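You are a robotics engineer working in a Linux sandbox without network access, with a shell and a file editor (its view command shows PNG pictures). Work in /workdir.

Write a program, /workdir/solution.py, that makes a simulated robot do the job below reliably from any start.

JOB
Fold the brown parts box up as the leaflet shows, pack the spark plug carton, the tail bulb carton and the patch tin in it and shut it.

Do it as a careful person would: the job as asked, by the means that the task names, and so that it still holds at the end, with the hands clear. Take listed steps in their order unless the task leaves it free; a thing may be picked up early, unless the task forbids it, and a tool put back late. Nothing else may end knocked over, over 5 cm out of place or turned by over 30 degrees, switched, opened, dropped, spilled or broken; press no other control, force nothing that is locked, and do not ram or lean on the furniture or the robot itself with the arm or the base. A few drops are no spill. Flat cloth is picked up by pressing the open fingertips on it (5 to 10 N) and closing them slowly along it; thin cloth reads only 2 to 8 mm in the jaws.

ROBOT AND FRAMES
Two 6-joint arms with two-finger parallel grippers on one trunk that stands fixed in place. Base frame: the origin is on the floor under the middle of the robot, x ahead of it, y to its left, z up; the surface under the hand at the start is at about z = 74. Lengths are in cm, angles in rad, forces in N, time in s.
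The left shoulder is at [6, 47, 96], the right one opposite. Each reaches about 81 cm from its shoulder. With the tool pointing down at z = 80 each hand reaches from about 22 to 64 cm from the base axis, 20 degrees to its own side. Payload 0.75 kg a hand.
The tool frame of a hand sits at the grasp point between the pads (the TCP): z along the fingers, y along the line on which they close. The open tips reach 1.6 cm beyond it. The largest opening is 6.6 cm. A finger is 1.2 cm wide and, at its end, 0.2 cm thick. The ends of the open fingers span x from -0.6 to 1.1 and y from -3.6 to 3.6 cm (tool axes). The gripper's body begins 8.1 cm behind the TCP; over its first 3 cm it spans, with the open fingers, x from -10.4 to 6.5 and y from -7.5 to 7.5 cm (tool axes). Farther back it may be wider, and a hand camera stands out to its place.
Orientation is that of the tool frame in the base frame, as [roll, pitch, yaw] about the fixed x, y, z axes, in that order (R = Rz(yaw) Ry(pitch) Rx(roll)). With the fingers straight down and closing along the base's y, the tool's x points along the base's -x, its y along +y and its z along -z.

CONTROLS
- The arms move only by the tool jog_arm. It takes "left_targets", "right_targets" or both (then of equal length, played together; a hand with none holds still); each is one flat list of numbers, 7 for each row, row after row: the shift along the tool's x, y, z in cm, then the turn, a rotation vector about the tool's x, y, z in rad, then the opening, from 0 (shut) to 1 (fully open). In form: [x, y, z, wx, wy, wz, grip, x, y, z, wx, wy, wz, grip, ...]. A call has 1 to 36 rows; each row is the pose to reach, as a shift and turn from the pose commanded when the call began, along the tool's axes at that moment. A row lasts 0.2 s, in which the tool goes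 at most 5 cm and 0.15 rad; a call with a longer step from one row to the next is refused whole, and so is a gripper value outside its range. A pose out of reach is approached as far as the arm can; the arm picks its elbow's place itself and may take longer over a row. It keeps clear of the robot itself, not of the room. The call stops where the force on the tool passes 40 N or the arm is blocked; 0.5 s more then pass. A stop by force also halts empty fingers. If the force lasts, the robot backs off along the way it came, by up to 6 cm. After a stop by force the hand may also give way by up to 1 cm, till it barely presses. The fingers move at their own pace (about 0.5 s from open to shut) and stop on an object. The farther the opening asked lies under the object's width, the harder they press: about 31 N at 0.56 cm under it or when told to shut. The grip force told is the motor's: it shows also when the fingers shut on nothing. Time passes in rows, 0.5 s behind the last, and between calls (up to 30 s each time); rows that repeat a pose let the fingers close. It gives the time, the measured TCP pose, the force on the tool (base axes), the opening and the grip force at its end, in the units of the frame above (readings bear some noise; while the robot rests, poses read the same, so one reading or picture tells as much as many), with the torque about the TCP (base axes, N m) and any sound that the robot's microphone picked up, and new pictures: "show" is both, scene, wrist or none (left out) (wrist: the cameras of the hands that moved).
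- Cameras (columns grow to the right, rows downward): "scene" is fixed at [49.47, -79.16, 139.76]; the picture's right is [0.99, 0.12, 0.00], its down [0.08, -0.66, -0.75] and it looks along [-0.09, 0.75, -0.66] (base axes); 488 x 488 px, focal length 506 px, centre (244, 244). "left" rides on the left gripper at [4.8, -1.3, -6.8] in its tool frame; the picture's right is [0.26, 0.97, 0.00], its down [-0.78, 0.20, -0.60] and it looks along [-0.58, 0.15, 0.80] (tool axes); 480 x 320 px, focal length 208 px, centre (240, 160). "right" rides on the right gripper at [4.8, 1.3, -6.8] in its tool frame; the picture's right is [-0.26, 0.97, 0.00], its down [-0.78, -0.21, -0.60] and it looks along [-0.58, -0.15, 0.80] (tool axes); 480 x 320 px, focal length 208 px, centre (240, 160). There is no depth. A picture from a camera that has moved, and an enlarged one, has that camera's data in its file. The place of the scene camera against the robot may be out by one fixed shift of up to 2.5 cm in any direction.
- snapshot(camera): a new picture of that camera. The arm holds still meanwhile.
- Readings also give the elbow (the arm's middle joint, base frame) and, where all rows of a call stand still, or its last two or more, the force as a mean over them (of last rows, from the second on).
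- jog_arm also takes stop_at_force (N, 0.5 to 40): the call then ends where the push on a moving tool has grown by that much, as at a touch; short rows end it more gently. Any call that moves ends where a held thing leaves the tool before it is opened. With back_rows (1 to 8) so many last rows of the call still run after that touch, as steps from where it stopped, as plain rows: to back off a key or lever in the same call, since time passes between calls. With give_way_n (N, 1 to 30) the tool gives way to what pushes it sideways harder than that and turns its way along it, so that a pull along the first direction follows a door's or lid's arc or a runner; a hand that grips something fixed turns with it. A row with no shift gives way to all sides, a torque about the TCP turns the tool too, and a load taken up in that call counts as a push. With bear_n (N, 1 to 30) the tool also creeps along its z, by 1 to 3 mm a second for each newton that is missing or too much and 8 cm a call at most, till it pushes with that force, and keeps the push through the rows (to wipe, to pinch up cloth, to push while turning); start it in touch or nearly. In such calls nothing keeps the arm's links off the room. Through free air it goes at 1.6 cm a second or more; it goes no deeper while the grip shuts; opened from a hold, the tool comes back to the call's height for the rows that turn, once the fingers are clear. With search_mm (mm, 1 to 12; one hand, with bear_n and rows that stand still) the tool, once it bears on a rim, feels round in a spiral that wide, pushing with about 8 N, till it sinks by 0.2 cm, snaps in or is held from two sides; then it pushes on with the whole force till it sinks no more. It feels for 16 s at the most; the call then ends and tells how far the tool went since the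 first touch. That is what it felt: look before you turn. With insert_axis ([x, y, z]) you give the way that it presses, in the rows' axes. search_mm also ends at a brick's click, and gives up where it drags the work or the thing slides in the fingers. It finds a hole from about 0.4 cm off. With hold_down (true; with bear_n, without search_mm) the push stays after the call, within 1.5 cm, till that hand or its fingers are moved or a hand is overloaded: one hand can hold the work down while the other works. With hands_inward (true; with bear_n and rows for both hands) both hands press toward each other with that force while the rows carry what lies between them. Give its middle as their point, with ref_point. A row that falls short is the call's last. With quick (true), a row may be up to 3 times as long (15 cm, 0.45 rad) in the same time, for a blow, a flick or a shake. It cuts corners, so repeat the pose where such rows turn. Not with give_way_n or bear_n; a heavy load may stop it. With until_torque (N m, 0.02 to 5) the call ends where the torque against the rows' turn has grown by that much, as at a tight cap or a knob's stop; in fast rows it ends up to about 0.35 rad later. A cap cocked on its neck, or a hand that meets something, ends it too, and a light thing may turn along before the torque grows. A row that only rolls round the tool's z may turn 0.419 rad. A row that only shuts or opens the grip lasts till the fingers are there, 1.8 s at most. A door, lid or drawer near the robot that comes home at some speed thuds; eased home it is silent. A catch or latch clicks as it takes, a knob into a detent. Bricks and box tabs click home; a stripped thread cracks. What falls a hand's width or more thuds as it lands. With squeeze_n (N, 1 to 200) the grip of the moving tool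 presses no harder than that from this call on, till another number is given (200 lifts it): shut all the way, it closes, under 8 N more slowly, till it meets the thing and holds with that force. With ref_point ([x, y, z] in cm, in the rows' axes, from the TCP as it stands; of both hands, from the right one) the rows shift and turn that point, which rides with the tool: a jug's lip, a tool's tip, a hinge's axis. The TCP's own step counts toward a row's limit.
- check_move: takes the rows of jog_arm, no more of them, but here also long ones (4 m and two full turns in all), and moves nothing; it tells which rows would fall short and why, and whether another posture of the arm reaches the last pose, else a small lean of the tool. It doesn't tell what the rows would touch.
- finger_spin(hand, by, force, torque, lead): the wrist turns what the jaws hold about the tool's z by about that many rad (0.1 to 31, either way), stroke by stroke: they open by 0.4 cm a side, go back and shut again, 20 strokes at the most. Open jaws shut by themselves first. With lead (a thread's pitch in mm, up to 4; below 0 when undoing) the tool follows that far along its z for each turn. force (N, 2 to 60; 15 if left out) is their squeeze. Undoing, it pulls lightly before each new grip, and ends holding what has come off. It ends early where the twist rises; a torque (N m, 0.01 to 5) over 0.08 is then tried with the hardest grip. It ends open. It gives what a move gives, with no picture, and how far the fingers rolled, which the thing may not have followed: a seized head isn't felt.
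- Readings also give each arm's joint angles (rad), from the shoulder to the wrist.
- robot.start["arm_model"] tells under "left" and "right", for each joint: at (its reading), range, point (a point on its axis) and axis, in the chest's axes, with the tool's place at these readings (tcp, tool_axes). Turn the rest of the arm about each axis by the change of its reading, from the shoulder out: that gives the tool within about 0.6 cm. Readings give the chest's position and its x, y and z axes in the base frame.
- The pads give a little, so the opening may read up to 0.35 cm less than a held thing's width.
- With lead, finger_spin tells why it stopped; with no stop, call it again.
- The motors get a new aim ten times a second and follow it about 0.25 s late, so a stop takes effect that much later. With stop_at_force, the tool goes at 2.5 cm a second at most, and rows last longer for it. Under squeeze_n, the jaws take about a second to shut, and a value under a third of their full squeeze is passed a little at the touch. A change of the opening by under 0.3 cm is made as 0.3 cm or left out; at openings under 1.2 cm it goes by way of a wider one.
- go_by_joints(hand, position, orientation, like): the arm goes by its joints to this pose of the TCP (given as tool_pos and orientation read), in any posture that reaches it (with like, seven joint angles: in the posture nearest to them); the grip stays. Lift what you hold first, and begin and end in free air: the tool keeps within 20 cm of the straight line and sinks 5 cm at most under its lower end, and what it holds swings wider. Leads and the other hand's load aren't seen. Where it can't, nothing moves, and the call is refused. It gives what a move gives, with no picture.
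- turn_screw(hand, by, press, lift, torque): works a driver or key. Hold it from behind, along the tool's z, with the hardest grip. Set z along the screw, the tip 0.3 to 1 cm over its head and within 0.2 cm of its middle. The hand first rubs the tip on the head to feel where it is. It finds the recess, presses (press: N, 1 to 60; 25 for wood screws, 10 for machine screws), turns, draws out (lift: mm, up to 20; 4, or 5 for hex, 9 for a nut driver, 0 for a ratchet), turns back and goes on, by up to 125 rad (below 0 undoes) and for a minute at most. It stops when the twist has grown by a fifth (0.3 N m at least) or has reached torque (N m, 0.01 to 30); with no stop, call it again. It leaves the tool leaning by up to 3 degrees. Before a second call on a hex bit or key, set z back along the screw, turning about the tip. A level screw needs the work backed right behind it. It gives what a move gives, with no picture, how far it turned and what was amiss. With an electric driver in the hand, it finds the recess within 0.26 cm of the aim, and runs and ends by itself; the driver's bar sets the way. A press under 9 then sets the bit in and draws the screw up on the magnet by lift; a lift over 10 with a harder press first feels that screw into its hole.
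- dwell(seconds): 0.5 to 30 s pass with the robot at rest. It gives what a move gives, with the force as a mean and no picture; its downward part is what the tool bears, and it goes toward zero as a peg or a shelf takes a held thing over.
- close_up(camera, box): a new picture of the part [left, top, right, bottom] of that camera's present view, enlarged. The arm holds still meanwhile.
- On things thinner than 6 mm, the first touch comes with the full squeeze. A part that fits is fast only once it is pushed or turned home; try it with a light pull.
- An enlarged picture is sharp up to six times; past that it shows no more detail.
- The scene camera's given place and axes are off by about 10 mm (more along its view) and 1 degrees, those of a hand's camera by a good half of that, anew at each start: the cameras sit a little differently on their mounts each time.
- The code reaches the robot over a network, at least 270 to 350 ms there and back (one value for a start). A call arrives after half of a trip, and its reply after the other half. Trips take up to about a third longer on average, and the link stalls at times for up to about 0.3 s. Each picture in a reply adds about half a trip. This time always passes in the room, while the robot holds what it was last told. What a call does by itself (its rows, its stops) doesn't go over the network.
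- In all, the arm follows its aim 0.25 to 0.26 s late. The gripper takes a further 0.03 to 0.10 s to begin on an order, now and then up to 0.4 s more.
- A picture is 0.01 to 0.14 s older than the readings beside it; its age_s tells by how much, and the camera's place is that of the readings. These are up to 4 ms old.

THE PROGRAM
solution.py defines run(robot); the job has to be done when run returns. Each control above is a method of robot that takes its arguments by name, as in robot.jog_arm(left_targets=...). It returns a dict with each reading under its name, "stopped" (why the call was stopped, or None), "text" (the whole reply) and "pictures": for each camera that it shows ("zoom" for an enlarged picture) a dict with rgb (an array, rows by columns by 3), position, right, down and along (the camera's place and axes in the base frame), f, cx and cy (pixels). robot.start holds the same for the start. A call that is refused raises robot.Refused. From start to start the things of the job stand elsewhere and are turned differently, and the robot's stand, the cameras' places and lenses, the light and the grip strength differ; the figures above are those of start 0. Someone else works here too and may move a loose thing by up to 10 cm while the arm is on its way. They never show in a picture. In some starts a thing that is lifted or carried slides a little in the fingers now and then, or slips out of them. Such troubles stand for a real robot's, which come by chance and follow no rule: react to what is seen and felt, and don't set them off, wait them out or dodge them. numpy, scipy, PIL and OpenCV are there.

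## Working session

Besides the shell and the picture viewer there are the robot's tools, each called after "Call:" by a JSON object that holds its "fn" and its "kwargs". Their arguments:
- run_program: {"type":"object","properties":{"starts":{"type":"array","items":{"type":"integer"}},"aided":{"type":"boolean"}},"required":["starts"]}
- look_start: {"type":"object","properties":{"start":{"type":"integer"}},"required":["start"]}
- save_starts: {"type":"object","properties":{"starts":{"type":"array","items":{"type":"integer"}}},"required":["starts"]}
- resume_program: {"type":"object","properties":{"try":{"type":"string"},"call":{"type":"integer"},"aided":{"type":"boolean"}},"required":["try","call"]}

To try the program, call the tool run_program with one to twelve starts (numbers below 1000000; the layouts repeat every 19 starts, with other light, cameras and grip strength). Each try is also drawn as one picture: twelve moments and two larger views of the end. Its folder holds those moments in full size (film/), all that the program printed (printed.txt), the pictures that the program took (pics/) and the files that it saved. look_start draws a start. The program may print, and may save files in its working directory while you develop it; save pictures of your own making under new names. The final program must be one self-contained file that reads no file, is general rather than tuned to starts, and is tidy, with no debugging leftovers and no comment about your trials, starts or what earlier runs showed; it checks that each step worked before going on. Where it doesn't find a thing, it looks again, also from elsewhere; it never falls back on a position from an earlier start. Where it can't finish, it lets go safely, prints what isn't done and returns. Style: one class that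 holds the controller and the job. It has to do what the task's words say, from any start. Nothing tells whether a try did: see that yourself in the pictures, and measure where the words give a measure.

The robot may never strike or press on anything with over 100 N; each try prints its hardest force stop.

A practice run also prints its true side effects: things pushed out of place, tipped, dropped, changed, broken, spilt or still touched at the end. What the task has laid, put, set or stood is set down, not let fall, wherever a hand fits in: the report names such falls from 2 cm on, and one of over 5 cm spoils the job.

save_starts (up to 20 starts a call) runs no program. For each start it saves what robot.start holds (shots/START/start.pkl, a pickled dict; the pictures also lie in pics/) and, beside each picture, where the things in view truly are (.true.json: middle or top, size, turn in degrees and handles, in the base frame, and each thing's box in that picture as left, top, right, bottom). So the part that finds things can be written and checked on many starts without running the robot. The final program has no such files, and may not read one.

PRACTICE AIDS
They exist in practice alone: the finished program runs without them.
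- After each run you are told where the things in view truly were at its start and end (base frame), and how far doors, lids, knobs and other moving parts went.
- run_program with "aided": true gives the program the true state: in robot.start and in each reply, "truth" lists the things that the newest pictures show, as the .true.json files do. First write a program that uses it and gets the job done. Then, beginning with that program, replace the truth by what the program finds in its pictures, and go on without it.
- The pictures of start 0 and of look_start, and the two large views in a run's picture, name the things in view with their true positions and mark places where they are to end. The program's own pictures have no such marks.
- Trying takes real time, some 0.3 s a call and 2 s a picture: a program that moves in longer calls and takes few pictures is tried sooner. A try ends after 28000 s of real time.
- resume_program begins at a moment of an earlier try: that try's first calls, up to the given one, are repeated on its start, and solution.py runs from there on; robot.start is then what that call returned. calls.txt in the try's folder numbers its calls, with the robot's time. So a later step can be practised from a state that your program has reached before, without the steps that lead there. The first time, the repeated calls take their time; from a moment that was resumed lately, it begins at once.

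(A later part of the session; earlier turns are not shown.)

```bash
cd /workdir; cat src/c_motion.py; cat src/e_setup.py; cat src/f_look.py
```

```text
class BoxJob:
    """Drives the two arms through the job."""

    def __init__(self, robot):
        self.robot, self.reply = robot, robot.start
        self.clicks = 0
        self.scene_error = np.zeros(6)
        self.scene_picture = robot.start["pictures"].get("scene")
        self.pose, self.folds = vec(43, 5, 180), dict.fromkeys(PANELS, 0.0)
        self.places, self.packed, self.ears_in, self.locked = {}, {}, set(), False
        self.take_arms(mirrored=False)

    # ------------------------------------------------------------------------------------------ readings

    def take_arms(self, mirrored):
        """Assigns the arm on the side of the box's front wall and the arm on the side of its lid."""
        self.mirror = vec(1, -1 if mirrored else 1, 1)
        self.arms = self.front_arm, self.lid_arm = [
            Record(name=name, side=side, shoulder=vec(6, 47 * side, 96), offsets=np.zeros(6), eye=np.zeros(6),
                   trim=np.zeros(6), heading=np.zeros(6), toe=TIP, width=OPEN)
            for name, side in zip(("right", "left") if mirrored else ("left", "right"), (1, -1))]
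        for arm in self.arms:
            self.resync(arm)
            self.aim_at_rest(arm)

    def call(self, control, **arguments):
        reply = getattr(self.robot, control)(**arguments)
        if "left_joint angles" in reply:
            self.reply = reply
        self.clicks += sum(line.count("click") for line in reply["text"].splitlines() if "heard" in line)
        return reply

    def joints(self, arm):
        """The joint angles as read."""
        angles = vec(*self.reply[arm.name + "_joint angles"])[[0, 1, 3, 4, 5, 6]]
        return angles * (vec(-1, 1, 1, -1, 1, -1) if arm.side > 0 else 1)

    def measured(self, arm):
        return links(arm.shoulder, self.joints(arm) + arm.offsets)

    def opening(self, arm):
        return self.reply[arm.name + "_width"]

    def other(self, arm):
        return self.lid_arm if arm is self.front_arm else self.front_arm

    def box_rot(self):
        return about_z(rad(self.pose[2]))

    def from_box(self, *point):
        return vec(*self.pose[:2], TABLE) + self.box_rot() @ point

    def to_box(self, point):
        return (point - vec(*self.pose[:2], TABLE)) @ self.box_rot()

    # -------------------------------------------------------------------------------------------- motion

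    def resync(self, arm):
        """Takes the pose that the arm rests in as the one it was last told."""
        q = self.joints(arm)
        told = links(arm.shoulder, q - JOINT_SAG * own_weight(links(arm.shoulder, q)))
        arm.told = Way(*shifted((told.pos, told.rot), arm.trim), arm.width)

    def aim_at_rest(self, arm):
        now = self.measured(arm)
        arm.aim, arm.last = Way(now.pos, now.rot, arm.width, np.zeros(3)), self.joints(arm) + arm.offsets

    def command(self, arm, q, force, width):
        """The pose to tell so that the soft arm comes to the posture q and pushes with the force."""
        now = links(arm.shoulder, q)
        weight = own_weight(now)
        push = np.cross(now.axes, now.pos + now.rot @ arm.toe - now.points) @ force / 100
        q = q + push / JOINT_STIFFNESS
        arm.heading, arm.last = np.clip(arm.heading + (q - arm.last) / .002, -1, 1), q
        drag = arm.heading * (JOINT_DRAG + JOINT_DRAG_LOADED * abs(weight - push))
        told = links(arm.shoulder, q - arm.offsets + drag - JOINT_SAG * weight)
        return Way(*shifted((told.pos, told.rot), arm.trim), width)

    def rows(self, arm, ways, step, turn):
        """Commands that lead through the ways, in steps of at most step (cm) and turn (rad)."""
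        start, path = arm.aim, []
        for way in ways:
            end = Way(*(old if new is None else new for old, new in zip(start, way)))
            spin = turn_between(start.rot, end.rot)
            count = max(norm(end.pos - start.pos) / step, norm(spin) / turn, norm(end.force - start.force) / 4)
            for part in np.linspace(0, 1, max(1, int(np.ceil(count))) + 1)[1:]:
                q = posture(arm.shoulder, start.pos + (end.pos - start.pos) * part, start.rot @ rotation(spin * part))
                if q is None:
                    raise Miss("a place is out of reach")
                path.append((q, start.force + (end.force - start.force) * part, end.width))
            start = end
        arm.aim = start
        return [self.command(arm, *point) for point in path]

    def send(self, plans, rest=1, **options):
        """Plays the commands of one or both arms, given as pairs of arm and rows."""
        arms = [arm for arm, _ in plans]
        queue = [[rows[min(index, len(rows) - 1)] for _, rows in plans]
                 for index in range(max(len(rows) for _, rows in plans) + rest)]
        while queue:
            path, last = [], [arm.told for arm in arms]
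            while queue and len(path) < 36:
                spins = [turn_between(old.rot, new.rot) for old, new in zip(last, queue[0])]
                parts = int(max(max(norm(new.pos - old.pos) / 4.5, norm(spin) / .145)
                                for old, new, spin in zip(last, queue[0], spins))) + 1
                last = queue.pop(0) if parts == 1 else [
                    Way(old.pos + (new.pos - old.pos) / parts, old.rot @ rotation(spin / parts), old.width)
                    for old, new, spin in zip(last, queue[0], spins)]
                path.append(last)
            for arm, rows in zip(arms, zip(*path)):
                options[arm.name + "_targets"] = [float(value) for row in rows for value in (
                    *((row.pos - arm.told.pos) @ arm.told.rot * self.mirror),
                    *(turn_between(arm.told.rot, row.rot) * self.mirror * self.mirror[1]),
                    np.clip(row.width / OPEN, 0, 1))]
                arm.told, arm.width = rows[-1], rows[-1].width
            stopped = self.call("jog_arm", **options)["stopped"]
            if stopped:
                halted = [arm for arm in self.arms if arm.name + "_targets" in options or arm.name + " hand" in stopped]
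                for arm in halted:
                    self.resync(arm)
                if "held thing" not in stopped:
                    for arm in halted:
                        self.aim_at_rest(arm)
                    raise Miss("the hand was stopped")
                queue[:0] = path[int(re.search(r"row (\d+)", stopped).group(1)) - 1:]

    def move(self, arm, *ways, step=2.5, turn=.11, **options):
        self.send([(arm, self.rows(arm, ways, step, turn))], **options)

    def move_both(self, ways, step=2.5, turn=.11, **options):
        self.send([(arm, self.rows(arm, own, step, turn)) for arm, own in zip(self.arms, ways)], **options)

    def settle(self, arm):
        """Trims away what the arm, in free air, still lacks of its aim."""
        for _ in range(2):
            now = self.measured(arm)
            error = np.r_[arm.aim.pos - now.pos, now.rot @ turn_between(now.rot, arm.aim.rot)]
            if norm(error[:3]) < .15 and norm(error[3:]) < .012:
                return
            arm.trim += error * vec(.75, .75, .75, .5, .5, .5)
            q = posture(arm.shoulder, arm.aim.pos, arm.aim.rot)
            arm.last = q - .75 * (q - self.joints(arm) - arm.offsets)
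            self.send([(arm, [self.command(arm, q, np.zeros(3), arm.width)])])

    def swing(self, arm, way, height):
        """Ways that rise to a height over the table, swing by the joints, clear of the box, and sink to the way's end."""
        rim = placed(panel_frames(self.pose, self.folds), RIM.panel, RIM.point)

        def raised(pos, level):
            slope = rim[:, 2] + 2.8 - 1.2 * (norm(rim[:, :2] - pos[:2], axis=1) - 7).clip(0)
            return vec(*pos[:2], max(pos[2], level, slope.max() + TIP[2]))

        ends = [Way(raised(end.pos, TABLE + height + TIP[2]), end.rot) for end in (arm.aim, way)]
        first, last = (posture(arm.shoulder, end.pos, end.rot) for end in ends)
        if first is None or last is None:
            raise Miss("a place is out of reach")
        fine = [links(arm.shoulder, q) for q in np.linspace(first, last, 61)]
        fine = [Way(raised(now.pos, TABLE + height + TIP[2]), now.rot, way.width) for now in fine]
        effort = np.cumsum([0] + [max(norm(b.pos - a.pos) / 3.2, norm(turn_between(a.rot, b.rot)) / .12)
                                  for a, b in zip(fine, fine[1:])])
        picks = np.searchsorted(effort, np.linspace(0, effort[-1], int(effort[-1]) + 2)[1:-1])
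        return [Way(force=np.zeros(3)), ends[0], *(fine[pick] for pick in picks), ends[1], way]

    def travel(self, arm, way, height=9.0):
        self.move(arm, *self.swing(arm, way, height), step=4, turn=.14)

    def rest_way(self, arm, higher=0):
        return Way(vec(27, 46 * arm.side, 98 + higher), tool_rot(0, 10), OPEN)

    def park(self, arm, height=9.0):
        if norm(arm.aim.pos - self.rest_way(arm).pos) > 1:
            self.travel(arm, self.rest_way(arm), height)

    def way(self, arm, point, rot, width=None, force=(0, 0, 0), toe=TIP):
        """The way that brings a point of the tool to a point of the box frame, pushing with a force in its axes."""
        arm.toe = toe
        return Way(self.from_box(*point) - rot @ toe, rot, width, self.box_rot() @ force)

    def leaning(self, arm, points, heading=None):
        """The most upright orientation, leaning away from the shoulder, in which the arm reaches points with ease."""
        away = bearing(np.mean(points, 0) - arm.shoulder)
        heading = away if heading is None else heading
        for lean in range(8, 50, 4):
            rot = tool_rot(heading, *polar(lean, away - heading))
            if all(at_ease(arm.shoulder, point - rot @ TIP, rot) for point in points):
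                return rot
        raise Miss("a place is out of reach")

    # --------------------------------------------------------------------------------------- calibration

    def find_blank(self):
        """Finds the flat blank in the scene picture and assigns the arms to its ends."""
        for attempt in range(3):
            self.move_both([self.swing(arm, self.rest_way(arm, 6 * attempt), 9) for arm in self.arms], step=4, turn=.14)
            self.pose = search([self.scene_view()], vec(43, 5, 180), self.folds, 24, 180)
            seen = self.sighting(self.scene_view(self.from_box(0, 6, 0)))
            if seen.good:
                break
        else:
            raise Miss("the flat box was not found")
        if abs(wrapped(self.pose[2])) < 90:
            self.pose = vec(self.pose[0], -self.pose[1], 180 - self.pose[2])
            self.take_arms(mirrored=True)
        self.pose[2] %= 360

    def sweep_ways(self, arm):
        """Varied poses from which the hand's camera sees the flat blank."""
        middle = self.from_box(0, 4 - 9 * arm.side, 0) - arm.shoulder
        for turn, distance, height, spin, tilt, roll in SWEEP:
            heading = bearing(middle) + turn * arm.side
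            rot = tool_rot(heading + spin * arm.side, tilt, roll * arm.side)
            for reach in min(norm(middle[:2]), 56) + distance - np.arange(0, 20, 2):
                pos = vec(*(arm.shoulder[:2] + polar(reach, heading)), TABLE + height)
                q = posture(arm.shoulder, pos, rot)
                if q is not None and q[2] > .9 and q[4] > .35 and pos[0] < 52:
                    yield Way(pos, rot, OPEN)
                    break

    def sighting(self, view):
        """Where a view's camera stands against the flat blank, and the weights of that finding."""
        pose = search([view], self.pose, self.folds, 7.5, 9)
        fit = align([view], pose, self.folds, (np.full(3, 1e-3), {}, [vec(3, 3, 3, .15, .15, .15)]),
                    (2, 1.2, .7, .4, .2, .2))
        doubt = np.linalg.inv(fit.information)[3:, 3:] + np.diag(vec(.06, .06, .06, .002, .002, .002) ** 2)
        return Record(view=view, pose=pose, camera=fit.cameras[0], good=fit.share > .75 and fit.matched > 30,
                      weights=np.linalg.cholesky(np.linalg.inv(doubt)).T)

    def fingertip_misses(self, views):
        """A function of an arm's errors: by how many pixels its open fingertips miss their outline in its views."""
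        view, arm = views[0], views[0].arm
        brightest = np.max([other.balanced.max(2) for other in views], 0)
        dark = np.argwhere(brightest < .5 * np.median(brightest))[:, ::-1]

        def finger(side, errors):
            now = links(arm.shoulder, view.joints + errors[:6])
            points = np.array([(-.15, 3.3, TIP[2]), (.85, 3.3, TIP[2]), (.35, 4, -1)]) * (1, side, 1)
            return project(view, self.camera_of(view, errors), now.pos + points @ now.rot.T)[0]

        tips = []
        for side in (-1, 1):
            *corners, root = finger(side, np.zeros(12))
            tip = np.mean(corners, 0)
            ways = np.array([polar(1, bearing(tip - root) + angle) for angle in (-40, -20, 0, 20, 40)])
            near = dark[norm(dark - tip, axis=1) < 45]
            if len(near) > 100:
                tips.append((side, ways, (near @ ways.T).max(0) + .7))
        return lambda errors: [(finger(side, errors)[:2] @ ways.T).max(0) - outline for side, ways, outline in tips]

    def fit_errors(self, sightings):
        """Fits the blank's pose and the errors of the joints and the cameras to the sightings."""
        hand = np.r_[np.full(6, .045), .4, .4, .5, .008, .008, .008]
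        spread = np.r_[5, 5, 8, 1.5, 1.5, 1.5, .015, .015, .015, hand, hand]
        share = {None: slice(3, 9), self.front_arm.name: slice(9, 21), self.lid_arm.name: slice(21, 33)}
        fingers = {arm.name: self.fingertip_misses([seen.view for seen in sightings if seen.view.arm is arm])
                   for arm in self.arms}

        def misses(values):
            pose = self.pose + values[:3]
            result = [miss / 3 for name, tips in fingers.items() for miss in tips(values[share[name]])]
            for seen in sightings:
                place, axes = self.camera_of(seen.view, values[share[seen.view.arm and seen.view.arm.name]])
                turn = about_z(rad(seen.pose[2] - pose[2]))
                place = turn @ (place - vec(*pose[:2], 0)) + vec(*seen.pose[:2], 0)
                spin = turn_between(np.eye(3), turn @ axes @ seen.camera[1].T)
                result.append(seen.weights @ np.r_[place - seen.camera[0], spin] / 2)
            return np.concatenate(result)

        values = estimate(misses, spread, weight=4, rounds=12)[0]
        self.pose, self.scene_error = self.pose + values[:3], values[share[None]]
        for arm in self.arms:
            arm.offsets, arm.eye = values[share[arm.name]].reshape(2, 6)
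            self.aim_at_rest(arm)

    def calibrate(self):
        """Looks at the flat blank from many poses, to learn where the hands and the cameras truly are."""
        self.find_blank()
        self.look()
        sightings = [self.sighting(self.scene_view(self.from_box(0, 6, 0)))]
        for arm in self.arms:
            for attempt in range(2):
                for way in self.sweep_ways(arm):
                    self.travel(arm, way._replace(pos=way.pos + 4 * attempt * UP))
                    sightings.append(self.sighting(self.hand_view(arm)))
                if sum(seen.good for seen in sightings if seen.view.arm is arm) > 3:
                    break
            else:
                raise Miss("a hand's camera does not make out the flat box")
            self.park(arm)
        if self.look() > .5:
            raise Miss("the box was moved while it was being measured")
        self.fit_errors([seen for seen in sightings if seen.good])

    # ------------------------------------------------------------------------------------ finding the box

    def fit_box(self, views, pose, folds, sought=None):
        """Fits the box to views, starting from a pose and folds; the sought fold may stand at any angle."""
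        cameras = [vec(.04, .04, .04, .002, .002, .002) if view.arm else vec(.2, .2, .2, .001, .001, .001) for view in views]

        def fitted(pose, folds, *reaches):
            loose = {name: 6.0 for name, panel in PANELS.items()
                     if name == sought or folds[name] > 3 or (name.endswith("ear") and folds[panel.parent] > 60)}
            return align(views, pose, folds, (vec(2, 2, 5), loose, cameras), reaches)

        fit = fitted(pose, folds, 1.4, .8, .4, .25)
        if sought:
            angles = (np.arange(0, 93, 1.5) if sought in ("front", "back", "lid")
                      else range(-36 if sought.endswith("ear") else 0, 113, 4))
            folds = max(({**fit.folds, sought: angle} for angle in angles),
                        key=lambda folds: support(views, fit.cameras, fit.pose, folds))
            fit = fitted(fit.pose, folds, .8, .4, .25)
        fit.support = support(views, fit.cameras, fit.pose, fit.folds)
        return fit

    def look(self, arm=None, sought=None, guesses=({},)):
        """Finds the box anew, with the scene camera and with a hand's camera, and tells how far it has moved.
        The guesses are the ways in which its folds may have changed."""
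        views = [self.scene_view(self.from_box(0, 5, 3))] + [self.hand_view(arm) for arm in [arm] if arm]
        guesses = [{**self.folds, **guess} for guess in guesses]
        fit = max((self.fit_box(views, self.pose, folds, sought) for folds in guesses), key=lambda fit: fit.support)
        if fit.share < .75:
            wide = views + [self.scene_view(), *(self.hand_view(other) for other in self.arms if other is not arm)]
            poses = [search(wide, self.pose, folds, 12, 30) for folds in guesses]
            views[0] = self.scene_view(vec(*poses[0][:2], TABLE + 3), 34)
            fit = max((self.fit_box(views, pose, folds, sought) for pose, folds in [(fit.pose, fit.folds), *zip(poses, guesses)]),
                      key=lambda fit: fit.support)
        if fit.share < .5:
            raise Miss("the box is not seen")
        moved = norm(fit.pose[:2] - self.pose[:2]) + 10 * abs(rad(fit.pose[2] - self.pose[2]))
        self.pose, self.folds = fit.pose, fit.folds
        return moved

    # --------------------------------------------------------------------------------- finding the things

    def spot(self, name, view, floor=0.0, worst=.36):
        """The pose of a thing in a view, or None."""
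        misfit, place = min(fit_thing(view, THINGS[name], floor), key=lambda fit: fit[0], default=(worst, None))
        return place if misfit < worst else None

    def survey(self):
        """Views of the table, first as the arms stand and then from other places."""
        yield self.scene_view()
        for x, y, heading in ((27, 46, 0), (30, 25, 0), (38, 35, -35), (30, 30, 40)):
            for arm in self.arms:
                self.travel(arm, Way(vec(x, y * arm.side, 98), tool_rot(heading * arm.side, 5), OPEN), 20)
                yield self.hand_view(arm)
            yield self.scene_view()

    def locate(self, *names):
        """Looks for things until each of them has been seen."""
        missing = [name for name in names if self.places.get(name) is None]
        if missing:
            for view in self.survey():
                self.places.update({name: self.spot(name, view, worst=.3) for name in missing})
                missing = [name for name in missing if self.places[name] is None]
                if not missing:
                    break
            else:
                raise Miss(f"the {missing[0]} was not found")
            for arm in self.arms:
                self.park(arm, 20)

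    # --------------------------------------------------------------------------------- carrying the things

    def plan_carry(self, name, goals, most_roll):
        """The arm, the grasp and the set-down that take a thing to one of the goals (x, y, floor, heading)."""
        place = self.places[name]
        arm = self.front_arm if place[1] > 0 else self.lid_arm
        rolls = sorted(range(-most_roll, most_roll + 1, 6), key=abs)
        for roll in rolls:
            for x, y, floor, heading in goals:
                for tilt in (10, 5, 15, 0, 20, 25, -5, 30, -10):
                    for start, end in ((a, b) for a in (place[2], place[2] + 180) for b in (heading, heading + 180)):
                        ends = [Way(vec(*where, TABLE + low + GRIP_HEIGHT) - rot @ TIP, rot) for where, low, rot in (
                            (place[:2], 0, tool_rot(start, tilt, roll)), ((x, y), floor, tool_rot(end, tilt, roll)))]
                        if all(at_ease(arm.shoulder, way.pos + up * UP, way.rot) for way in ends for up in (0, 7)):
                            return Record(arm=arm, grasp=ends[0], goal=ends[1])
        return None

    def approach(self, name, goals, most_roll):
        """Brings a hand over a thing and sees that it still lies there. Returns the plan to carry it, or None."""
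        for _ in range(4):
            self.locate(name)
            expected, plan = self.places[name], self.plan_carry(name, goals, most_roll)
            if plan is None:
                return None
            arm = plan.arm
            self.park(self.other(arm))
            self.travel(arm, Way(plan.grasp.pos + 7 * UP, plan.grasp.rot, OPEN))
            self.settle(arm)
            place = self.places[name] = self.spot(name, self.hand_view(arm))
            if place is not None and norm(place[:2] - expected[:2]) < 2 and abs(wrapped(place[2] - expected[2], 180)) < 20:
                plan = self.plan_carry(name, goals, most_roll)
                if plan and plan.arm is arm and norm(turn_between(arm.aim.rot, plan.grasp.rot)) < .5:
                    return plan
        return None

    def carry(self, name, goals, most_roll=0, into_box=False):
        """Picks a thing up and sets it down at one of the goals. Tells whether it got there in the fingers."""
        plan = self.approach(name, goals, most_roll)
        if plan is None:
            return False
        arm, goal, breadth = plan.arm, plan.goal, THINGS[name].size[1]

        def held():
            return abs(self.opening(arm) - breadth) < .6

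        def hover(way, height):
            self.move(arm, *self.swing(arm, Way(way.pos + height * UP, way.rot), CARRY_HEIGHT + GRIP_HEIGHT))

        def set_down(way, height):
            self.move(arm, Way(way.pos + height * UP, way.rot))
            self.settle(arm)
            self.move(arm, Way(way.pos + UP), Way(way.pos - .1 * UP), step=.8, rest=2)
            if held():
                self.places[name] = vec(*(way.pos + way.rot @ TIP)[:2], bearing(way.rot[:, 1]) + 90)

        self.move(arm, Way(plan.grasp.pos + 2.6 * UP, plan.grasp.rot, min(OPEN, breadth + 2.6)))
        self.settle(arm)
        self.move(arm, plan.grasp, step=1)
        self.move(arm, Way(width=0), rest=3, squeeze_n=7)
        self.places[name], height = None, 6.7 if into_box else CARRY_HEIGHT
        try:
            if held():
                hover(goal, height)
            if held() and into_box:
                before = self.pose
                self.look(arm)
                goal = carried(goal, before, self.pose)
            if held():
                set_down(goal, height)
        except Miss:
            hover(plan.grasp, CARRY_HEIGHT)
            set_down(plan.grasp, CARRY_HEIGHT)
            raise
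        finally:
            self.move(arm, Way(width=breadth + .9), rest=3)
            self.move(arm, Way(vec(*arm.aim.pos[:2], max(arm.aim.pos[2], TABLE + 11))), step=1.5)
        return self.places[name] is not None

    def put_aside(self, name):
        """Takes a thing to a free spot beside the place where the box is folded."""
        for _ in range(4):
            self.locate(name)
            side = np.sign(self.places[name][1])
            others = [place for other, place in self.places.items() if other != name and place is not None]
            spots = [vec(x, y * side) for y in (47, 50, 44) for x in (44, 50, 38, 54, 35)]
            goals = [(*spot, 0, 0) for spot in spots if all(norm(spot - place[:2]) > 9.5 for place in others)]
            if self.carry(name, goals, most_roll=30):
                return
        raise Miss(f"the {name} could not be put aside")

    def clear_table(self):
        self.locate(*THINGS)
        for name in sorted(THINGS, key=lambda name: -abs(self.places[name][1])):
            self.locate(name)
            if -40 < self.places[name][1] < 42:
                self.put_aside(name)
```

```bash
cd /workdir; cat src/g_hand.py
```

```text
    # ------------------------------------------------------------------------------- holding and moving

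    def hold(self, arm, x, y, rot, press=10, toe=TIP, z=BOARD, width=0):
        """Presses the fingertips down on the box at a point of its frame."""
        self.travel(arm, self.way(arm, (x, y, 8), rot, width, toe=toe))
        self.move(arm, self.way(arm, (x, y, z + 1), rot, toe=toe))
        self.settle(arm)
        self.move(arm, *(self.way(arm, (x, y, z), rot, force=(0, 0, -push), toe=toe) for push in (0, press)),
                  step=.5, rest=2)

    def lift_off(self, arm, height=8):
        self.move(arm, Way(force=np.zeros(3)), Way(arm.aim.pos + height * UP))

    def let_go(self, arm, width=2.5, back=5):
        self.move(arm, Way(width=width, force=np.zeros(3)), rest=2)
        self.move(arm, Way(arm.aim.pos - back * arm.aim.rot[:, 2]))

    def withdraw(self):
        """Lets go of the box and takes both hands away from it."""
        for arm in self.arms:
            with suppress(Miss, self.robot.Refused):
                if arm.aim.pos[2] < TABLE + 22:
                    self.let_go(arm, min(OPEN, self.opening(arm) + 1.5), 6)
            with suppress(Miss, self.robot.Refused):
                self.park(arm, 20)

    def drag_flat(self, path, press=6):
        """Draws the box, with its lid laid out flat, along a path of poses under two pressing fingertips."""
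        plans = []
        for arm, y in zip(self.arms, (-1, 22)):
            x = min(range(-4, 5, 2), key=lambda x: abs(self.from_box(x, y, 0)[0] - 38))
            points = [carried(Way(self.from_box(x, y, BOARD), np.eye(3)), self.pose, pose).pos for pose in path]
            rot = self.leaning(arm, points, 0)
            self.hold(arm, x, y, rot, press, HEEL)
            plans.append([Way(end - rot @ HEEL, force=press * (TABLE_FRICTION * (end - start) / norm(end - start) - UP))
                          for start, end in zip(points, points[1:])])
        self.move_both(plans, step=5, rest=3)
        self.move_both([[Way(force=-press * UP), Way(force=np.zeros(3)), Way(arm.aim.pos + 10 * UP, width=OPEN)]
                        for arm in self.arms])

    def drag_by_wall(self, path):
        """Draws the box along a path of poses by its locked front wall."""
        arm = self.front_arm
        self.park(self.lid_arm)
        for tilt in range(8, 49, 5):
            rot = tool_rot(self.pose[2] + 180, tilt)
            ways = [carried(self.way(arm, (0, -7.3, 3.4), rot), self.pose, pose) for pose in path]
            if all(at_ease(arm.shoulder, way.pos + up * UP, way.rot) for way in ways for up in (0, 6)):
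                break
        self.travel(arm, self.way(arm, (0, -7.3, 8), rot, 4))
        self.settle(arm)
        self.move(arm, ways[0])
        self.move(arm, Way(width=0), rest=2, squeeze_n=12)
        self.move(arm, *ways[1:], step=1.5, turn=.06, rest=2)
        self.let_go(arm, 3, 7)

    def drag(self, goal):
        """Brings the box to a pose."""
        for _ in range(8):
            change = vec(*(goal - self.pose)[:2], wrapped(goal[2] - self.pose[2]))
            if norm(change[:2]) < 1.5 and abs(change[2]) < 4:
                return
            path = self.pose + np.outer(np.linspace(0, 1, 9), change)
            (self.drag_by_wall if self.locked else self.drag_flat)(path)
            self.pose = path[-1]
            self.look(self.front_arm)
        raise Miss("the box could not be drawn into place")

    # ------------------------------------------------------------------------------ working on one crease

    def crease_plane(self, arm, name, hinge, outward, heading, tilt=8, length=0):
        """The upright plane across a panel's crease in which a hand works, leaning by the tilt towards the heading.
        The hinge and both directions are given in the box frame."""
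        return Record(arm=arm, name=name, hinge=vec(*hinge, 0), outward=vec(*polar(1, outward), 0), heading=heading,
                      sense=np.sign(wrapped(outward - heading)), tilt=tilt, length=length)

    def in_plane(self, plane, toe, out, up, roll, span, press=0, push=0, width=None):
        """The way that puts a toe (INNER, OUTER or their MIDDLE) out from the crease and up from the table.
        The roll raises the outer finger; the toes lie a span apart, which is also asked of the jaws unless a width is.
        The hand presses downwards and pushes inwards."""
        return self.way(plane.arm, plane.hinge + plane.outward * out + UP * up,
                        tool_rot(self.pose[2] + plane.heading, plane.tilt, roll * plane.sense),
                        span if width is None else width, -press * UP - push * plane.outward,
                        vec(.85 if plane.tilt > 0 else -.15, toe * plane.sense * span / 2, TIP[2]))

    def work(self, plane, toe, *rows, **options):
        self.move(plane.arm, *(self.in_plane(plane, toe, *row) for row in rows), **options)

    def toe_at(self, plane, toe):
        """Where a toe is: out from the crease and up from the table."""
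        arm, now = plane.arm, self.measured(plane.arm)
        offset = self.to_box(now.pos + now.rot @ vec(arm.toe[0], toe * plane.sense * self.opening(arm) / 2, TIP[2]))
        return vec((offset - plane.hinge) @ plane.outward, offset[2] - plane.hinge[2])

    def outer_share(self, plane):
        """The part of the push on the table that the outer toe bears."""
        arm = plane.arm
        torque = vec(*self.reply[arm.name + "_ft_torque"]) * self.mirror * self.mirror[1]
        torque = 100 * torque @ self.box_rot() @ np.cross(plane.outward, UP)
        return .5 + torque / max(self.reply[arm.name + "_force"][2], 5) / max(self.opening(arm), 3)

    def straddle(self, plane, press):
        """Presses the inner toe on the board inside a crease and brings the outer finger against the panel's edge."""
        edge = polar(plane.length, self.folds[plane.name])
        middle, roll = max(edge[0] + .4 + edge[1] / 8, OPEN + .2 - plane.length) - OPEN / 2, -deg(BOARD / OPEN)
        self.work(plane, MIDDLE, (middle, edge[1] + 1.2, roll, OPEN))
        self.settle(plane.arm)
        self.work(plane, MIDDLE, *((middle, up, roll, OPEN) for up in (1, .5, .15)), (middle, .15, roll, OPEN, press),
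                  step=1.2, rest=2)
        if edge[1] < .6:
            for _ in range(5):
                share = self.outer_share(plane)
                if .15 < share < .6:
                    break
                roll += -.8 if share <= .15 else .5
                self.work(plane, MIDDLE, (middle, .15, roll, OPEN, press), rest=2)
            plane.hinge[2] += self.toe_at(plane, OUTER)[1] + .08
            self.work(plane, MIDDLE, (middle + .1, .15, roll, OPEN - .7, press), rest=3, squeeze_n=15)
        else:
            self.work(plane, INNER, (middle - OPEN / 2, BOARD, 0, OPEN - .9, press), rest=3, squeeze_n=12)
        return edge[1]

    def bend(self, plane, goal, top=38, squeeze=12, press=20):
        """Bends a panel towards the goal and returns the angle that it should have reached. The hand rolls about its
        inner toe while the outer finger takes the edge along; a panel that stands steeply enough is then pushed on
        by closing the jaws."""
        high = self.straddle(plane, press)
        out, length = self.toe_at(plane, INNER)[0], plane.length

        def row(roll, angle, bite):
            slant = rad(angle - roll)
            span = (length * np.cos(slant) + .15 - out * np.cos(rad(roll)) if angle - roll < 90
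                    else (.15 - out * np.sin(rad(angle))) / np.sin(slant))
            return out, BOARD, roll, min(OPEN, span - min(bite, 0)), press * (1 - roll / 240), 0, span - bite

        path = [(roll, roll + deg(np.arcsin(min(.9, (high - out * np.sin(rad(roll))) / length))), .8)
                for roll in np.linspace(0, top, 13)]
        if path[-1][1] > top + 55 and goal > top + 80:
            most = top + deg(np.arccos((.35 + out * np.cos(rad(top))) / length))
            path += [(top, angle, .1) for angle in np.linspace(top + 80, min(goal, most), 6)]
        path = [point for point in path if point[1] <= goal]
        self.work(plane, INNER, *(row(*point) for point in path), turn=.06, rest=22, squeeze_n=squeeze)
        press /= 2
        self.work(plane, INNER, *3 * [row(*path[-1])], *(row(roll, angle, -.5) for roll, angle, _ in path[::-1]),
                  (out, BOARD, 0, OPEN, press), (out, BOARD, 0, OPEN), (out, 1, 0, OPEN), (out, 8, 0, OPEN))
        return path[-1][1]

    def crease(self, plane, station, least, goal, guesses=({},), **options):
        """Bends a panel again and again, with the box at a station, until it stands at the least angle by itself."""
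        reached, most = 0, goal + 7
        for _ in range(12):
            self.drag(station)
            self.park(self.other(plane.arm))
            self.travel(plane.arm, self.in_plane(plane, MIDDLE, 2, 8, 0, OPEN), 7.5)
            if self.look(plane.arm, plane.name, guesses) > 2:
                continue
            lack = least - self.folds[plane.name]
            if lack <= (3 if reached > most - 2 else 0):
                return
            if reached > goal - 3:
                goal = min(most, goal + (lack + 1.5) / SET)
            reached = self.bend(plane, goal, **options)
        raise Miss(f"the {plane.name} does not stay up")

    def pinching(self, arm):
        return .12 < self.opening(arm) < .6
```

```bash
cd /workdir; cat src/h_job.py; cat tools/off.py; cat tools/mk.sh; ls shots; df -h /workdir | tail -1
```

```text
    # ------------------------------------------------------------------------------------ folding the tray

    def fold_sides(self):
        for hand, sign, pose, tilt in 2 * (("near", 1, vec(45, 7, 180), 15), ("far", -1, vec(38.5, 11, 180), 5)):
            plane = self.crease_plane(self.front_arm, f"{hand} side", (SIDE * sign, -3), 90 - 90 * sign, 90, tilt, WALL)
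            splayed = [{f"{hand} {end} ear": angle for end in ("front", "back")} for angle in (0, -10, -22)]
            if self.folds[plane.name] < 82.5:
                self.crease(plane, pose, 86, 149, splayed)

    def fold_ear(self, arm, hand, end):
        """Turns an ear in about its upright crease, beyond square. Tells whether it stayed in the fingers."""
        name, across, along = f"{hand} {end} ear", (1 if hand == "near" else -1), (1 if end == "back" else -1)
        lean = 3 / np.tan(rad(self.folds[f"{hand} side"]))

        def outward(angle):
            return vec(-across * np.sin(rad(angle)), along * np.cos(rad(angle)), 0)

        sense = np.sign(self.box_rot() @ outward(80) @ (self.from_box(9 * across, 7 * along, 0) - arm.shoulder))

        def way(angle, width=0, up=3.2, aside=0):
            rot = tool_rot(self.pose[2] + bearing(sense * outward(max(angle, -15))))
            return self.way(arm, vec(across * (SIDE + .1 + aside), along * 7.3, up) + 3.6 * outward(angle), rot, width)

        self.travel(arm, way(self.folds[name], OPEN, 8, lean), 8)
        if self.look(arm, name) > 4:
            raise Miss("the box has moved")
        start = self.folds[name]
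        self.move(arm, way(start, 3.5, 7, lean), rest=2)
        self.settle(arm)
        self.move(arm, way(start, 3.5, 3, lean))
        self.move(arm, way(start, 0, 3, lean), rest=2, squeeze_n=12)
        if not self.pinching(arm):
            self.let_go(arm, 3.5, 6)
            return False
        self.move(arm, *(way(angle) for angle in np.linspace(start + 15, 152, 10)), turn=.14, rest=22)
        held = self.pinching(arm)
        self.move(arm, *(way(angle) for angle in np.linspace(137, 95, 4)), turn=.14)
        self.move(arm, way(95, 3), way(95, 3), way(95, 3, 9))
        self.folds[name] = 88 if held else 45
        return held

    def fold_ears(self):
        for arm, end, held in ((self.front_arm, "front", 20), (self.lid_arm, "back", -15)):
            holder = self.other(arm)
            self.drag(MIDDLE_STATION)
            self.hold(holder, 0, held, self.leaning(holder, [self.from_box(0, held, 0)]), toe=HEEL)
            for hand in ("near", "far"):
                if (hand, end) not in self.ears_in and not any(self.fold_ear(arm, hand, end) for _ in range(4)):
                    raise Miss(f"the {hand} {end} ear slips")
                self.ears_in.add((hand, end))
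            self.lift_off(holder)
        self.park(self.lid_arm)

    def raise_front(self, plane):
        """Gets a fingertip under the lifted edge of the front and pushes the whole front upright once."""
        arc = [(*polar(9.2, angle) + (0, .15), -45, 3.5) for angle in (*range(10, 91, 10), 97, 97, 97, 80, 65, 50, 38)]
        self.work(plane, OUTER, (12.5, 2, -45, 3.5))
        self.settle(plane.arm)
        self.work(plane, OUTER, (11.8, .5, -42, 3.5), (9.7, .5, -42, 3.5), step=.7)
        self.work(plane, OUTER, *arc, (13, 4, -48, 3.5), step=1.2)

    def toes(self, plane, *rows, **options):
        """Leads the inner and the outer toe through pairs of places, each pair with its press and push, if any."""
        self.work(plane, INNER, *((*inner, bearing(vec(*outer) - inner), norm(vec(*outer) - inner), *forces)
                                  for inner, outer, *forces in rows), **options)

    def roll_over(self, plane):
        """Stands the front wall up against the outer finger while the inner one folds the inner wall over the ears.
        It presses close to the wall's top on the way, so that the outer of the two creases there bends fully."""
        if self.folds["top"] + self.folds["inner"] < 60:
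            arc = [(polar(9, angle), polar(9, angle) + (3.7, -4.1)) for angle in (37, 50, 60, 70, 80, 90, 100)]
            arc += [((-2.85, 8.1), (.6, 4.1))]
        else:
            arc = [((6, 8.9), (10.1, 4)), ((2.9, 8.9), (7, 4)), ((-.1, 8), (4, 3.1)), ((-2.6, 7.6), (.7, 3.6))]
        self.toes(plane, arc[0])
        self.settle(plane.arm)
        self.toes(plane, *arc[1:], step=1, squeeze_n=30)
        self.toes(plane, ((-3.5, 6.75), (.4, 3.9)), ((-3.4, 5.9), (.3, 3.9)), ((-2.7, 6), (.3, 4.15), 3, 1),
                  ((-1.9, 6), (.2, 4.5), 6, 3), ((-1.9, 5.2), (.25, 3.75), 14, 1.5), ((-1.9, 4.5), (.2, 3.1), 17, 1.5),
                  step=.4, turn=.07, rest=5)
        self.toes(plane, ((-3.5, 3.4), (.4, 2.4), 4), step=.5, turn=.07)
        self.lift_off(self.lid_arm, 10)
        self.park(self.lid_arm)
        self.toes(plane, ((-4.1, 2.7), (.4, 2.3)), ((-3.5, 1.6), (.4, 1.5)), ((-2.5, .9), (.4, .9)), step=.7, turn=.07)

    def seat_tabs(self, plane):
        """Pinches the doubled wall and rocks it until both tabs click into the floor."""
        self.work(plane, MIDDLE, (-.7, .8, 0, 2), rest=3, squeeze_n=200)
        self.work(plane, MIDDLE, (-.33, .85, 0, 1, 0, 0, 0), rest=3)
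        for rock in range(5, 11):
            if self.clicks < 2 and (rock < 8 or self.opening(plane.arm) > 1.05):
                for roll, press in ((-rock, 0), (rock, 8)):
                    self.work(plane, MIDDLE, (-.33, .85, roll, 1, press, 0, 0), rest=2)
        self.work(plane, MIDDLE, (-.33, .9, 0, 1, 0, 0, 0))
        self.toes(plane, ((-2.5, .9), (.4, .9)), ((-4.3, 2), (.8, 2)), ((-5, 6), (1.5, 5)), ((-3, 12), (3.5, 11)), step=1)

    def press_wall(self):
        """Presses down on the doubled wall until both tabs have clicked."""
        for x, y in ((3, -6.9), (-3, -6.9), (0, -7.2), (0, -6.6)):
            if self.clicks < 2:
                self.hold(self.front_arm, x, y, tool_rot(self.pose[2] + 90, 10), 26, z=RIM_HEIGHT)
                self.lift_off(self.front_arm, 3)

    def fold_front(self):
        """Stands the front wall up, rolls the inner wall over the ears and locks its tabs in the floor."""
        arm, holder = self.arms
        edge = self.crease_plane(arm, "inner", (0, -13.3), -90, 180, 8, 5.05)
        plane = self.crease_plane(arm, "front", (-.4, -FRONT), -90, 180, 2)
        guesses = [{"front": front, "top": top, "inner": inner}
                   for front, top, inner in ((90, 80, 100), (55, 55, 35), (52, 40, 65), (85, 75, 45))]
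        for _ in range(6):
            self.look(arm, guesses=[{}, *guesses])
            if self.folds["front"] > 80 and self.folds["top"] + self.folds["inner"] > 150:
                self.press_wall()
                if self.clicks >= 2:
                    self.folds.update(front=90, top=90, inner=90)
                    self.locked = True
                    return
                continue
            if self.folds["front"] < 25:
                self.crease(edge, MIDDLE_STATION, 11, 41, top=40, squeeze=4)
            self.drag(MIDDLE_STATION)
            self.travel(arm, self.in_plane(plane, OUTER, 13, 8, -25, 5), 12 if self.folds["front"] > 25 else 8)
            self.hold(holder, 0, 1, tool_rot(self.pose[2] + 180, 5, 30), 12)
            if self.folds["front"] < 25:
                self.raise_front(plane)
            self.look(arm, "front")
            if self.folds["front"] < 25:
                self.withdraw()
                continue
            self.roll_over(plane)
            self.seat_tabs(plane)
            self.folds.update(guesses[0])
        raise Miss("the front wall does not lock")

    def fold_lid_flaps(self):
        arm = self.lid_arm
        for name, sign, tilt in (("near wing", 1, 4), ("far wing", -1, -4)):
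            self.crease(self.crease_plane(arm, name, (9.2 * sign, 21.5), 90 - 90 * sign, -90, tilt, 4.27), LID_STATION, 91, 160)
        self.crease(self.crease_plane(arm, "flap", (0, 27.05), 90, 180, 3, 4.4), LID_STATION, 44, 92)

    def look_at_lid(self, sought, guesses=({},), behind=38):
        """Looks at the back wall and the lid from behind the box, where their angles show best."""
        arm = self.lid_arm
        self.travel(arm, self.way(arm, (7, behind, 8), tool_rot(self.pose[2] - 105, 25), OPEN))
        return self.look(arm, sought, guesses)

    def behind_lid(self, plane, back, lid, out=.35, press=0, push=0):
        """The way that sets the shut fingers against the lid's outside, nearer to its crease as it comes over."""
        along = np.interp(back + lid, (90, 112), (12.5, 4))
        return self.in_plane(plane, MIDDLE, *on_lid(back, lid, along, out=out), -45, 0, press, push)

    def lift_lid(self, plane):
        """Lifts the lid by its flap, so that a finger finds room under it afterwards."""
        arm, (back, lid, flap) = plane.arm, (self.folds[name] for name in ("back", "lid", "flap"))

        def row(back, flap, down=2.9, width=0):
            return *on_lid(back, lid, LID, flap, down), back + lid + flap - 90, width

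        self.travel(arm, self.in_plane(plane, MIDDLE, *row(back, flap, 6.5, 3)))
        self.settle(arm)
        self.work(plane, MIDDLE, row(back, flap, 2.9, 3), step=1)
        self.work(plane, MIDDLE, row(back, flap), rest=2, squeeze_n=20)
        if self.pinching(arm):
            self.work(plane, MIDDLE, *(row(angle, np.interp(angle, (0, 30), (flap, 40))) for angle in (10, 20, 30, 45, 62)),
                      step=1.5, rest=3)
            self.work(plane, MIDDLE, row(45, 45), row(30, flap), step=1.5)
        self.let_go(arm, 3, 5)

    def raise_back(self):
        """Bends the back wall upright once, so that it stays part of the way up."""
        holder, arm = self.arms
        plane = self.crease_plane(arm, "lid", (0, 0), 90, 180, 3)
        self.drag(SHUT_STATION)
        self.hold(holder, 1.2, -4.3, tool_rot(self.pose[2] + 180, 8, -8), 13)
        for _ in range(6):
            if self.look_at_lid("back") > 3:
                raise Miss("the box has moved")
            back, lid = self.folds["back"], self.folds["lid"]
            if back > 26:
                self.lift_off(holder, 9)
                return
            if back + lid < 10:
                self.lift_lid(plane)
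                continue
            edge = on_lid(back, lid)
            self.travel(arm, self.in_plane(plane, MIDDLE, edge[0] + 8, edge[1] + 2, -40, 0))
            self.work(plane, MIDDLE, (edge[0] + 4, edge[1] - 2.2, -45, 0), (*on_lid(back, lid, 12.5, out=1.6), -45, 0), step=1.5)
            self.move(arm, *(self.behind_lid(plane, angle, 0) for angle in np.linspace(back + 5, 90, 9)), step=1.5, rest=4)
            self.move(arm, *(self.behind_lid(plane, angle, 0) for angle in (80, 70, 60, 50, 40, 30)),
                      self.in_plane(plane, MIDDLE, 31, 8, -45, 0), step=1.5)
            self.folds.update(back=34, lid=2)
        raise Miss("the back wall does not come up")

    # ----------------------------------------------------------------------------------------------- packing

    def is_packed(self, name):
        """Whether a thing lies in the box, clear of where the lid's flaps come down. If so, its outline is noted."""
        place = self.places[name]
        if name not in self.packed and place is not None:
            outline = self.to_box(vec(*place[:2], TABLE))[:2], THINGS[name].size[:2], place[2] - self.pose[2]
            if (abs(cv2.boxPoints(outline) - (0, .7)) < (8.7, 6.9)).all():
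                self.packed[name] = outline
        return name in self.packed

    def free_slot(self, name):
        """The place in the box, nearest to the one meant for a thing, that has room for it and for the fingers."""
        thing = THINGS[name]
        spare = vec(7.6, 6.2) - thing.size[1::-1] / 2
        spots = [vec(x, y + .5) for x in np.linspace(-spare[0], spare[0], 25) for y in np.linspace(-spare[1], spare[1], 5)]
        for spot in sorted(spots, key=lambda spot: norm(spot - (thing.slot, SLOT_Y))):
            outline = spot, thing.size[:2] + (1.2, 2.4), 90
            if not any(cv2.rotatedRectangleIntersection(outline, other)[0] for other in self.packed.values()):
                return *self.from_box(*spot, 0)[:2], BOARD, self.pose[2] + 90
        raise Miss(f"there is no room for the {name}")

    def pack(self):
        self.locate(*THINGS)
        for name in sorted(THINGS, key=lambda name: self.places[name][1]):
            for _ in range(6):
                self.locate(name)
                if self.is_packed(name):
                    break
                self.drag(MIDDLE_STATION + (0, 4 * np.sign(self.places[name][1]), 0))
                goals = [self.free_slot(name)]
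                plan = self.plan_carry(name, goals, 0)
                if plan is None:
                    self.put_aside(name)
                elif self.carry(name, goals, into_box=True):
                    seen = self.spot(name, self.hand_view(plan.arm), BOARD)
                    self.places[name] = self.places[name] if seen is None else seen
            else:
                raise Miss(f"the {name} could not be packed")

    # ---------------------------------------------------------------------------------------------- shutting

    def lower_lid(self, plane):
        """Brings the back wall upright and the lid more than half way down, and keeps it there."""
        arm, holder = plane.arm, self.front_arm
        self.hold(holder, 0, -7.3, tool_rot(self.pose[2] + 90, 45), 12, HEEL, RIM_HEIGHT, 6)
        back, lid = self.folds["back"], self.folds["lid"]
        low = np.clip(lid + 20, 54, 62)
        if lid < 15:
            ways = [self.behind_lid(plane, back, lid, 2.5),
                    *(self.behind_lid(plane, angle, lid) for angle in np.linspace(back + 5, 90, 6)),
                    *(self.behind_lid(plane, 90, angle, .3, *polar(3, 90 - angle)) for angle in np.linspace(lid + 8, low, 7))]
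        else:
            ways = [self.in_plane(plane, MIDDLE, *row) for row in (
                (*on_lid(back, 0, -.8, out=2), -45, 0),
                *((*on_lid(angle, 0, -.8, out=.35), -45, 0, 0, push) for angle, push in zip(np.linspace(back, 90, 4), range(4))),
                (*on_lid(90, lid / 2, 0, out=.35), -45, 0, 1, 3),
                *((*on_lid(90, angle, along, out=.3), -45, 0, *polar(3, 90 - angle))
                  for angle, along in zip(np.linspace(lid + 5, low, 4), (1, 2, 3, 4))))]
        self.travel(arm, ways[0]._replace(pos=ways[0].pos + 10 * self.box_rot()[:, 1] + 2 * UP))
        self.move(arm, ways[0])
        self.settle(arm)
        self.move(arm, *ways[1:], step=1.2, rest=3)
        self.move(holder, Way(force=np.zeros(3)), *(self.way(holder, (0, y, z), holder.aim.rot, toe=HEEL)
                                                     for y, z in ((-11, 9), (-14, 14))))
        self.folds.update(back=90, lid=low)

    def back_box(self, plane):
        """Takes the hand off the lid and plants its fingers on the table behind the box."""
        self.work(plane, MIDDLE, (5, 12, -45, 0), (12, 8, -12, 0), (12, 1, -12, 0))
        self.settle(plane.arm)
        self.work(plane, MIDDLE, (8.9, .8, -12, 0), step=1)
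        self.settle(plane.arm)
        self.work(plane, MIDDLE, (8.9, .2, -12, 0), (8.9, .2, -12, 0, 15), step=.5, rest=2)

    def tuck(self, plane):
        """Takes the lid over with a fingertip on its flap, which leads the flap in behind the front wall.
        The other fingertip then presses the lid down."""
        arm = self.front_arm
        front = self.crease_plane(arm, "flap", (0, 0), -90, 180)

        def on_flap(lid, flap, out=.2):
            return on_lid(90, lid, LID, flap, 2.65, out) * (-1, 1)

        def lead(path, push):
            for lid, flap, more in path:
                self.work(front, OUTER, (*on_flap(lid, flap), -40, 4.2, 1, push + more), step=.5)
                push = np.clip(push + more + 1.5 * (self.toe_at(front, OUTER) - on_flap(lid, flap))[0], 0, 7)
            return push

        self.work(front, OUTER, (13, 17, -40, 4.2))
        self.look(arm, "lid")
        lid, flap = self.folds["lid"] + self.folds["back"] - 90, self.folds["flap"]
        if lid < 28:
            raise Miss("the lid has not come over")
        self.work(front, OUTER, (*on_flap(lid, flap, 3), -40, 4.2))
        self.settle(arm)
        self.work(front, OUTER, (*on_flap(lid + 2, flap + 12), -40, 4.2, .5), step=.7, rest=2)
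        self.back_box(plane)
        push = lead([(max(60, lid + 2), max(71, flap + 14), 1), (max(63, lid + 3), max(82, flap + 18), .5)], 0)
        if self.look(arm, guesses=[{"back": 90, "lid": max(63, lid + 3), "flap": 82}, *SPRUNG]) < 1.5 and self.folds["back"] > 80:
            push = lead([(66, 90, .6), (67.3, 99, .6), (68.8, 107, .5), (70.5, 111, .3)], push)
            self.work(front, OUTER, (5.75, 7, -22, 4.26, 1, push), (6, 6.45, -20, 4.37, 1, .8 * push), (7.3, 6.3, -12, 5, 1),
                      (8.3, 6.3, 0, 5.3, 1), (8.3, 6.3, 9, 5.35, 2), step=.5, turn=.06, rest=3)
        self.move(plane.arm, Way(force=np.zeros(3)))
        self.work(plane, MIDDLE, (12, 2, -12, 0), (20, 12, -12, 0))
        self.work(front, OUTER, (9, 9, -10, 5), (12, 15, -25, 5))

    def press_lid(self):
        """Presses the lid's front edge down level with the rim."""
        arm = self.front_arm
        front = self.crease_plane(arm, "lid", (0, 0), -90, 180)
        self.travel(arm, self.in_plane(front, MIDDLE, 5, 10.5, -10, 0))
        self.settle(arm)
        self.work(front, MIDDLE, (5, 7, -10, 0, 1), (5, RIM_HEIGHT + .2, -10, 0, 2), step=.5, rest=3)
        self.work(front, MIDDLE, (5, 8, -10, 0), (9, 14, -10, OPEN))

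    def shut(self):
        plane = self.crease_plane(self.lid_arm, "lid", (0, 0), 90, 180, 3)
        guesses = [{}, {"back": 30, "lid": 0, "flap": 52}, *SPRUNG, *({"back": 88, "lid": lid, "flap": 90} for lid in (80, 92))]
        for _ in range(10):
            self.park(self.front_arm)
            self.look_at_lid("back", guesses)
            if self.folds["back"] + self.folds["lid"] > 155:
                self.look_at_lid("lid", guesses, behind=20)
                self.park(self.lid_arm)
                if self.folds["back"] > 83 and self.folds["back"] + self.folds["lid"] > 177:
                    return
            if self.folds["back"] + self.folds["lid"] > 155:
                self.press_lid()
                continue
            if self.folds["back"] + self.folds["lid"] < 105:
                self.drag(SHUT_STATION)
            if self.folds["back"] < 20:
                self.raise_back()
            self.lower_lid(plane)
            self.tuck(plane)
        raise Miss("the lid does not stay shut")

    # --------------------------------------------------------------------------------------------- the job

    def attempt(self, step):
        """Does a step, beginning it anew after a mishap. Returns what is still amiss, if anything."""
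        for again in range(6):
            try:
                if again:
                    with suppress(Miss):
                        self.look()
                return step()
            except (Miss, self.robot.Refused) as mishap:
                trouble = str(mishap)
                self.withdraw()
        return trouble

    def run(self):
        steps = {"finding the box": self.calibrate, "clearing room": self.clear_table, "the sides": self.fold_sides,
                 "the ears": self.fold_ears, "the front wall": self.fold_front, "the lid's flaps": self.fold_lid_flaps,
                 "the back wall": self.raise_back, "packing": self.pack, "shutting": self.shut}
        for index, step in enumerate(steps.values()):
            trouble = self.attempt(step)
            if trouble:
                print(f"Stopped because {trouble}. Not done: {', '.join(list(steps)[index:])}.")
                return
        for arm in self.arms:
            self.park(arm, 12)
        print("The box is folded, packed and shut.")


def run(robot):
    BoxJob(robot).run()
# offline helpers
import glob
exec(''.join(open(f).read() for f in sorted(glob.glob('/workdir/src/*.py')))+open('/workdir/dev/h.py').read())
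class Fake:
    def __init__(s,start): s.start=start
def start(i): return pickle.load(open(f'/workdir/shots/{i}/start.pkl','rb'))
#!/bin/bash
# mk.sh [experiment]: build solution.py from src/, with the practice harness if an experiment is named
cd /workdir; cat src/*.py > solution.py
if [ -n "$1" ]; then cat dev/h.py dev/$1.py >> solution.py; fi
python3 -c "import ast;ast.parse(open('solution.py').read())"
0
1
10
11
12
13
14
15
16
17
18
2
22
23
24
25
26
27
28
29
3
32
34
36
37
38
39
4
40
43
44
46
48
49
5
50
52
54
55
6
7
8
9
/dev/vda        252G  4.5G   77G   6% /
```

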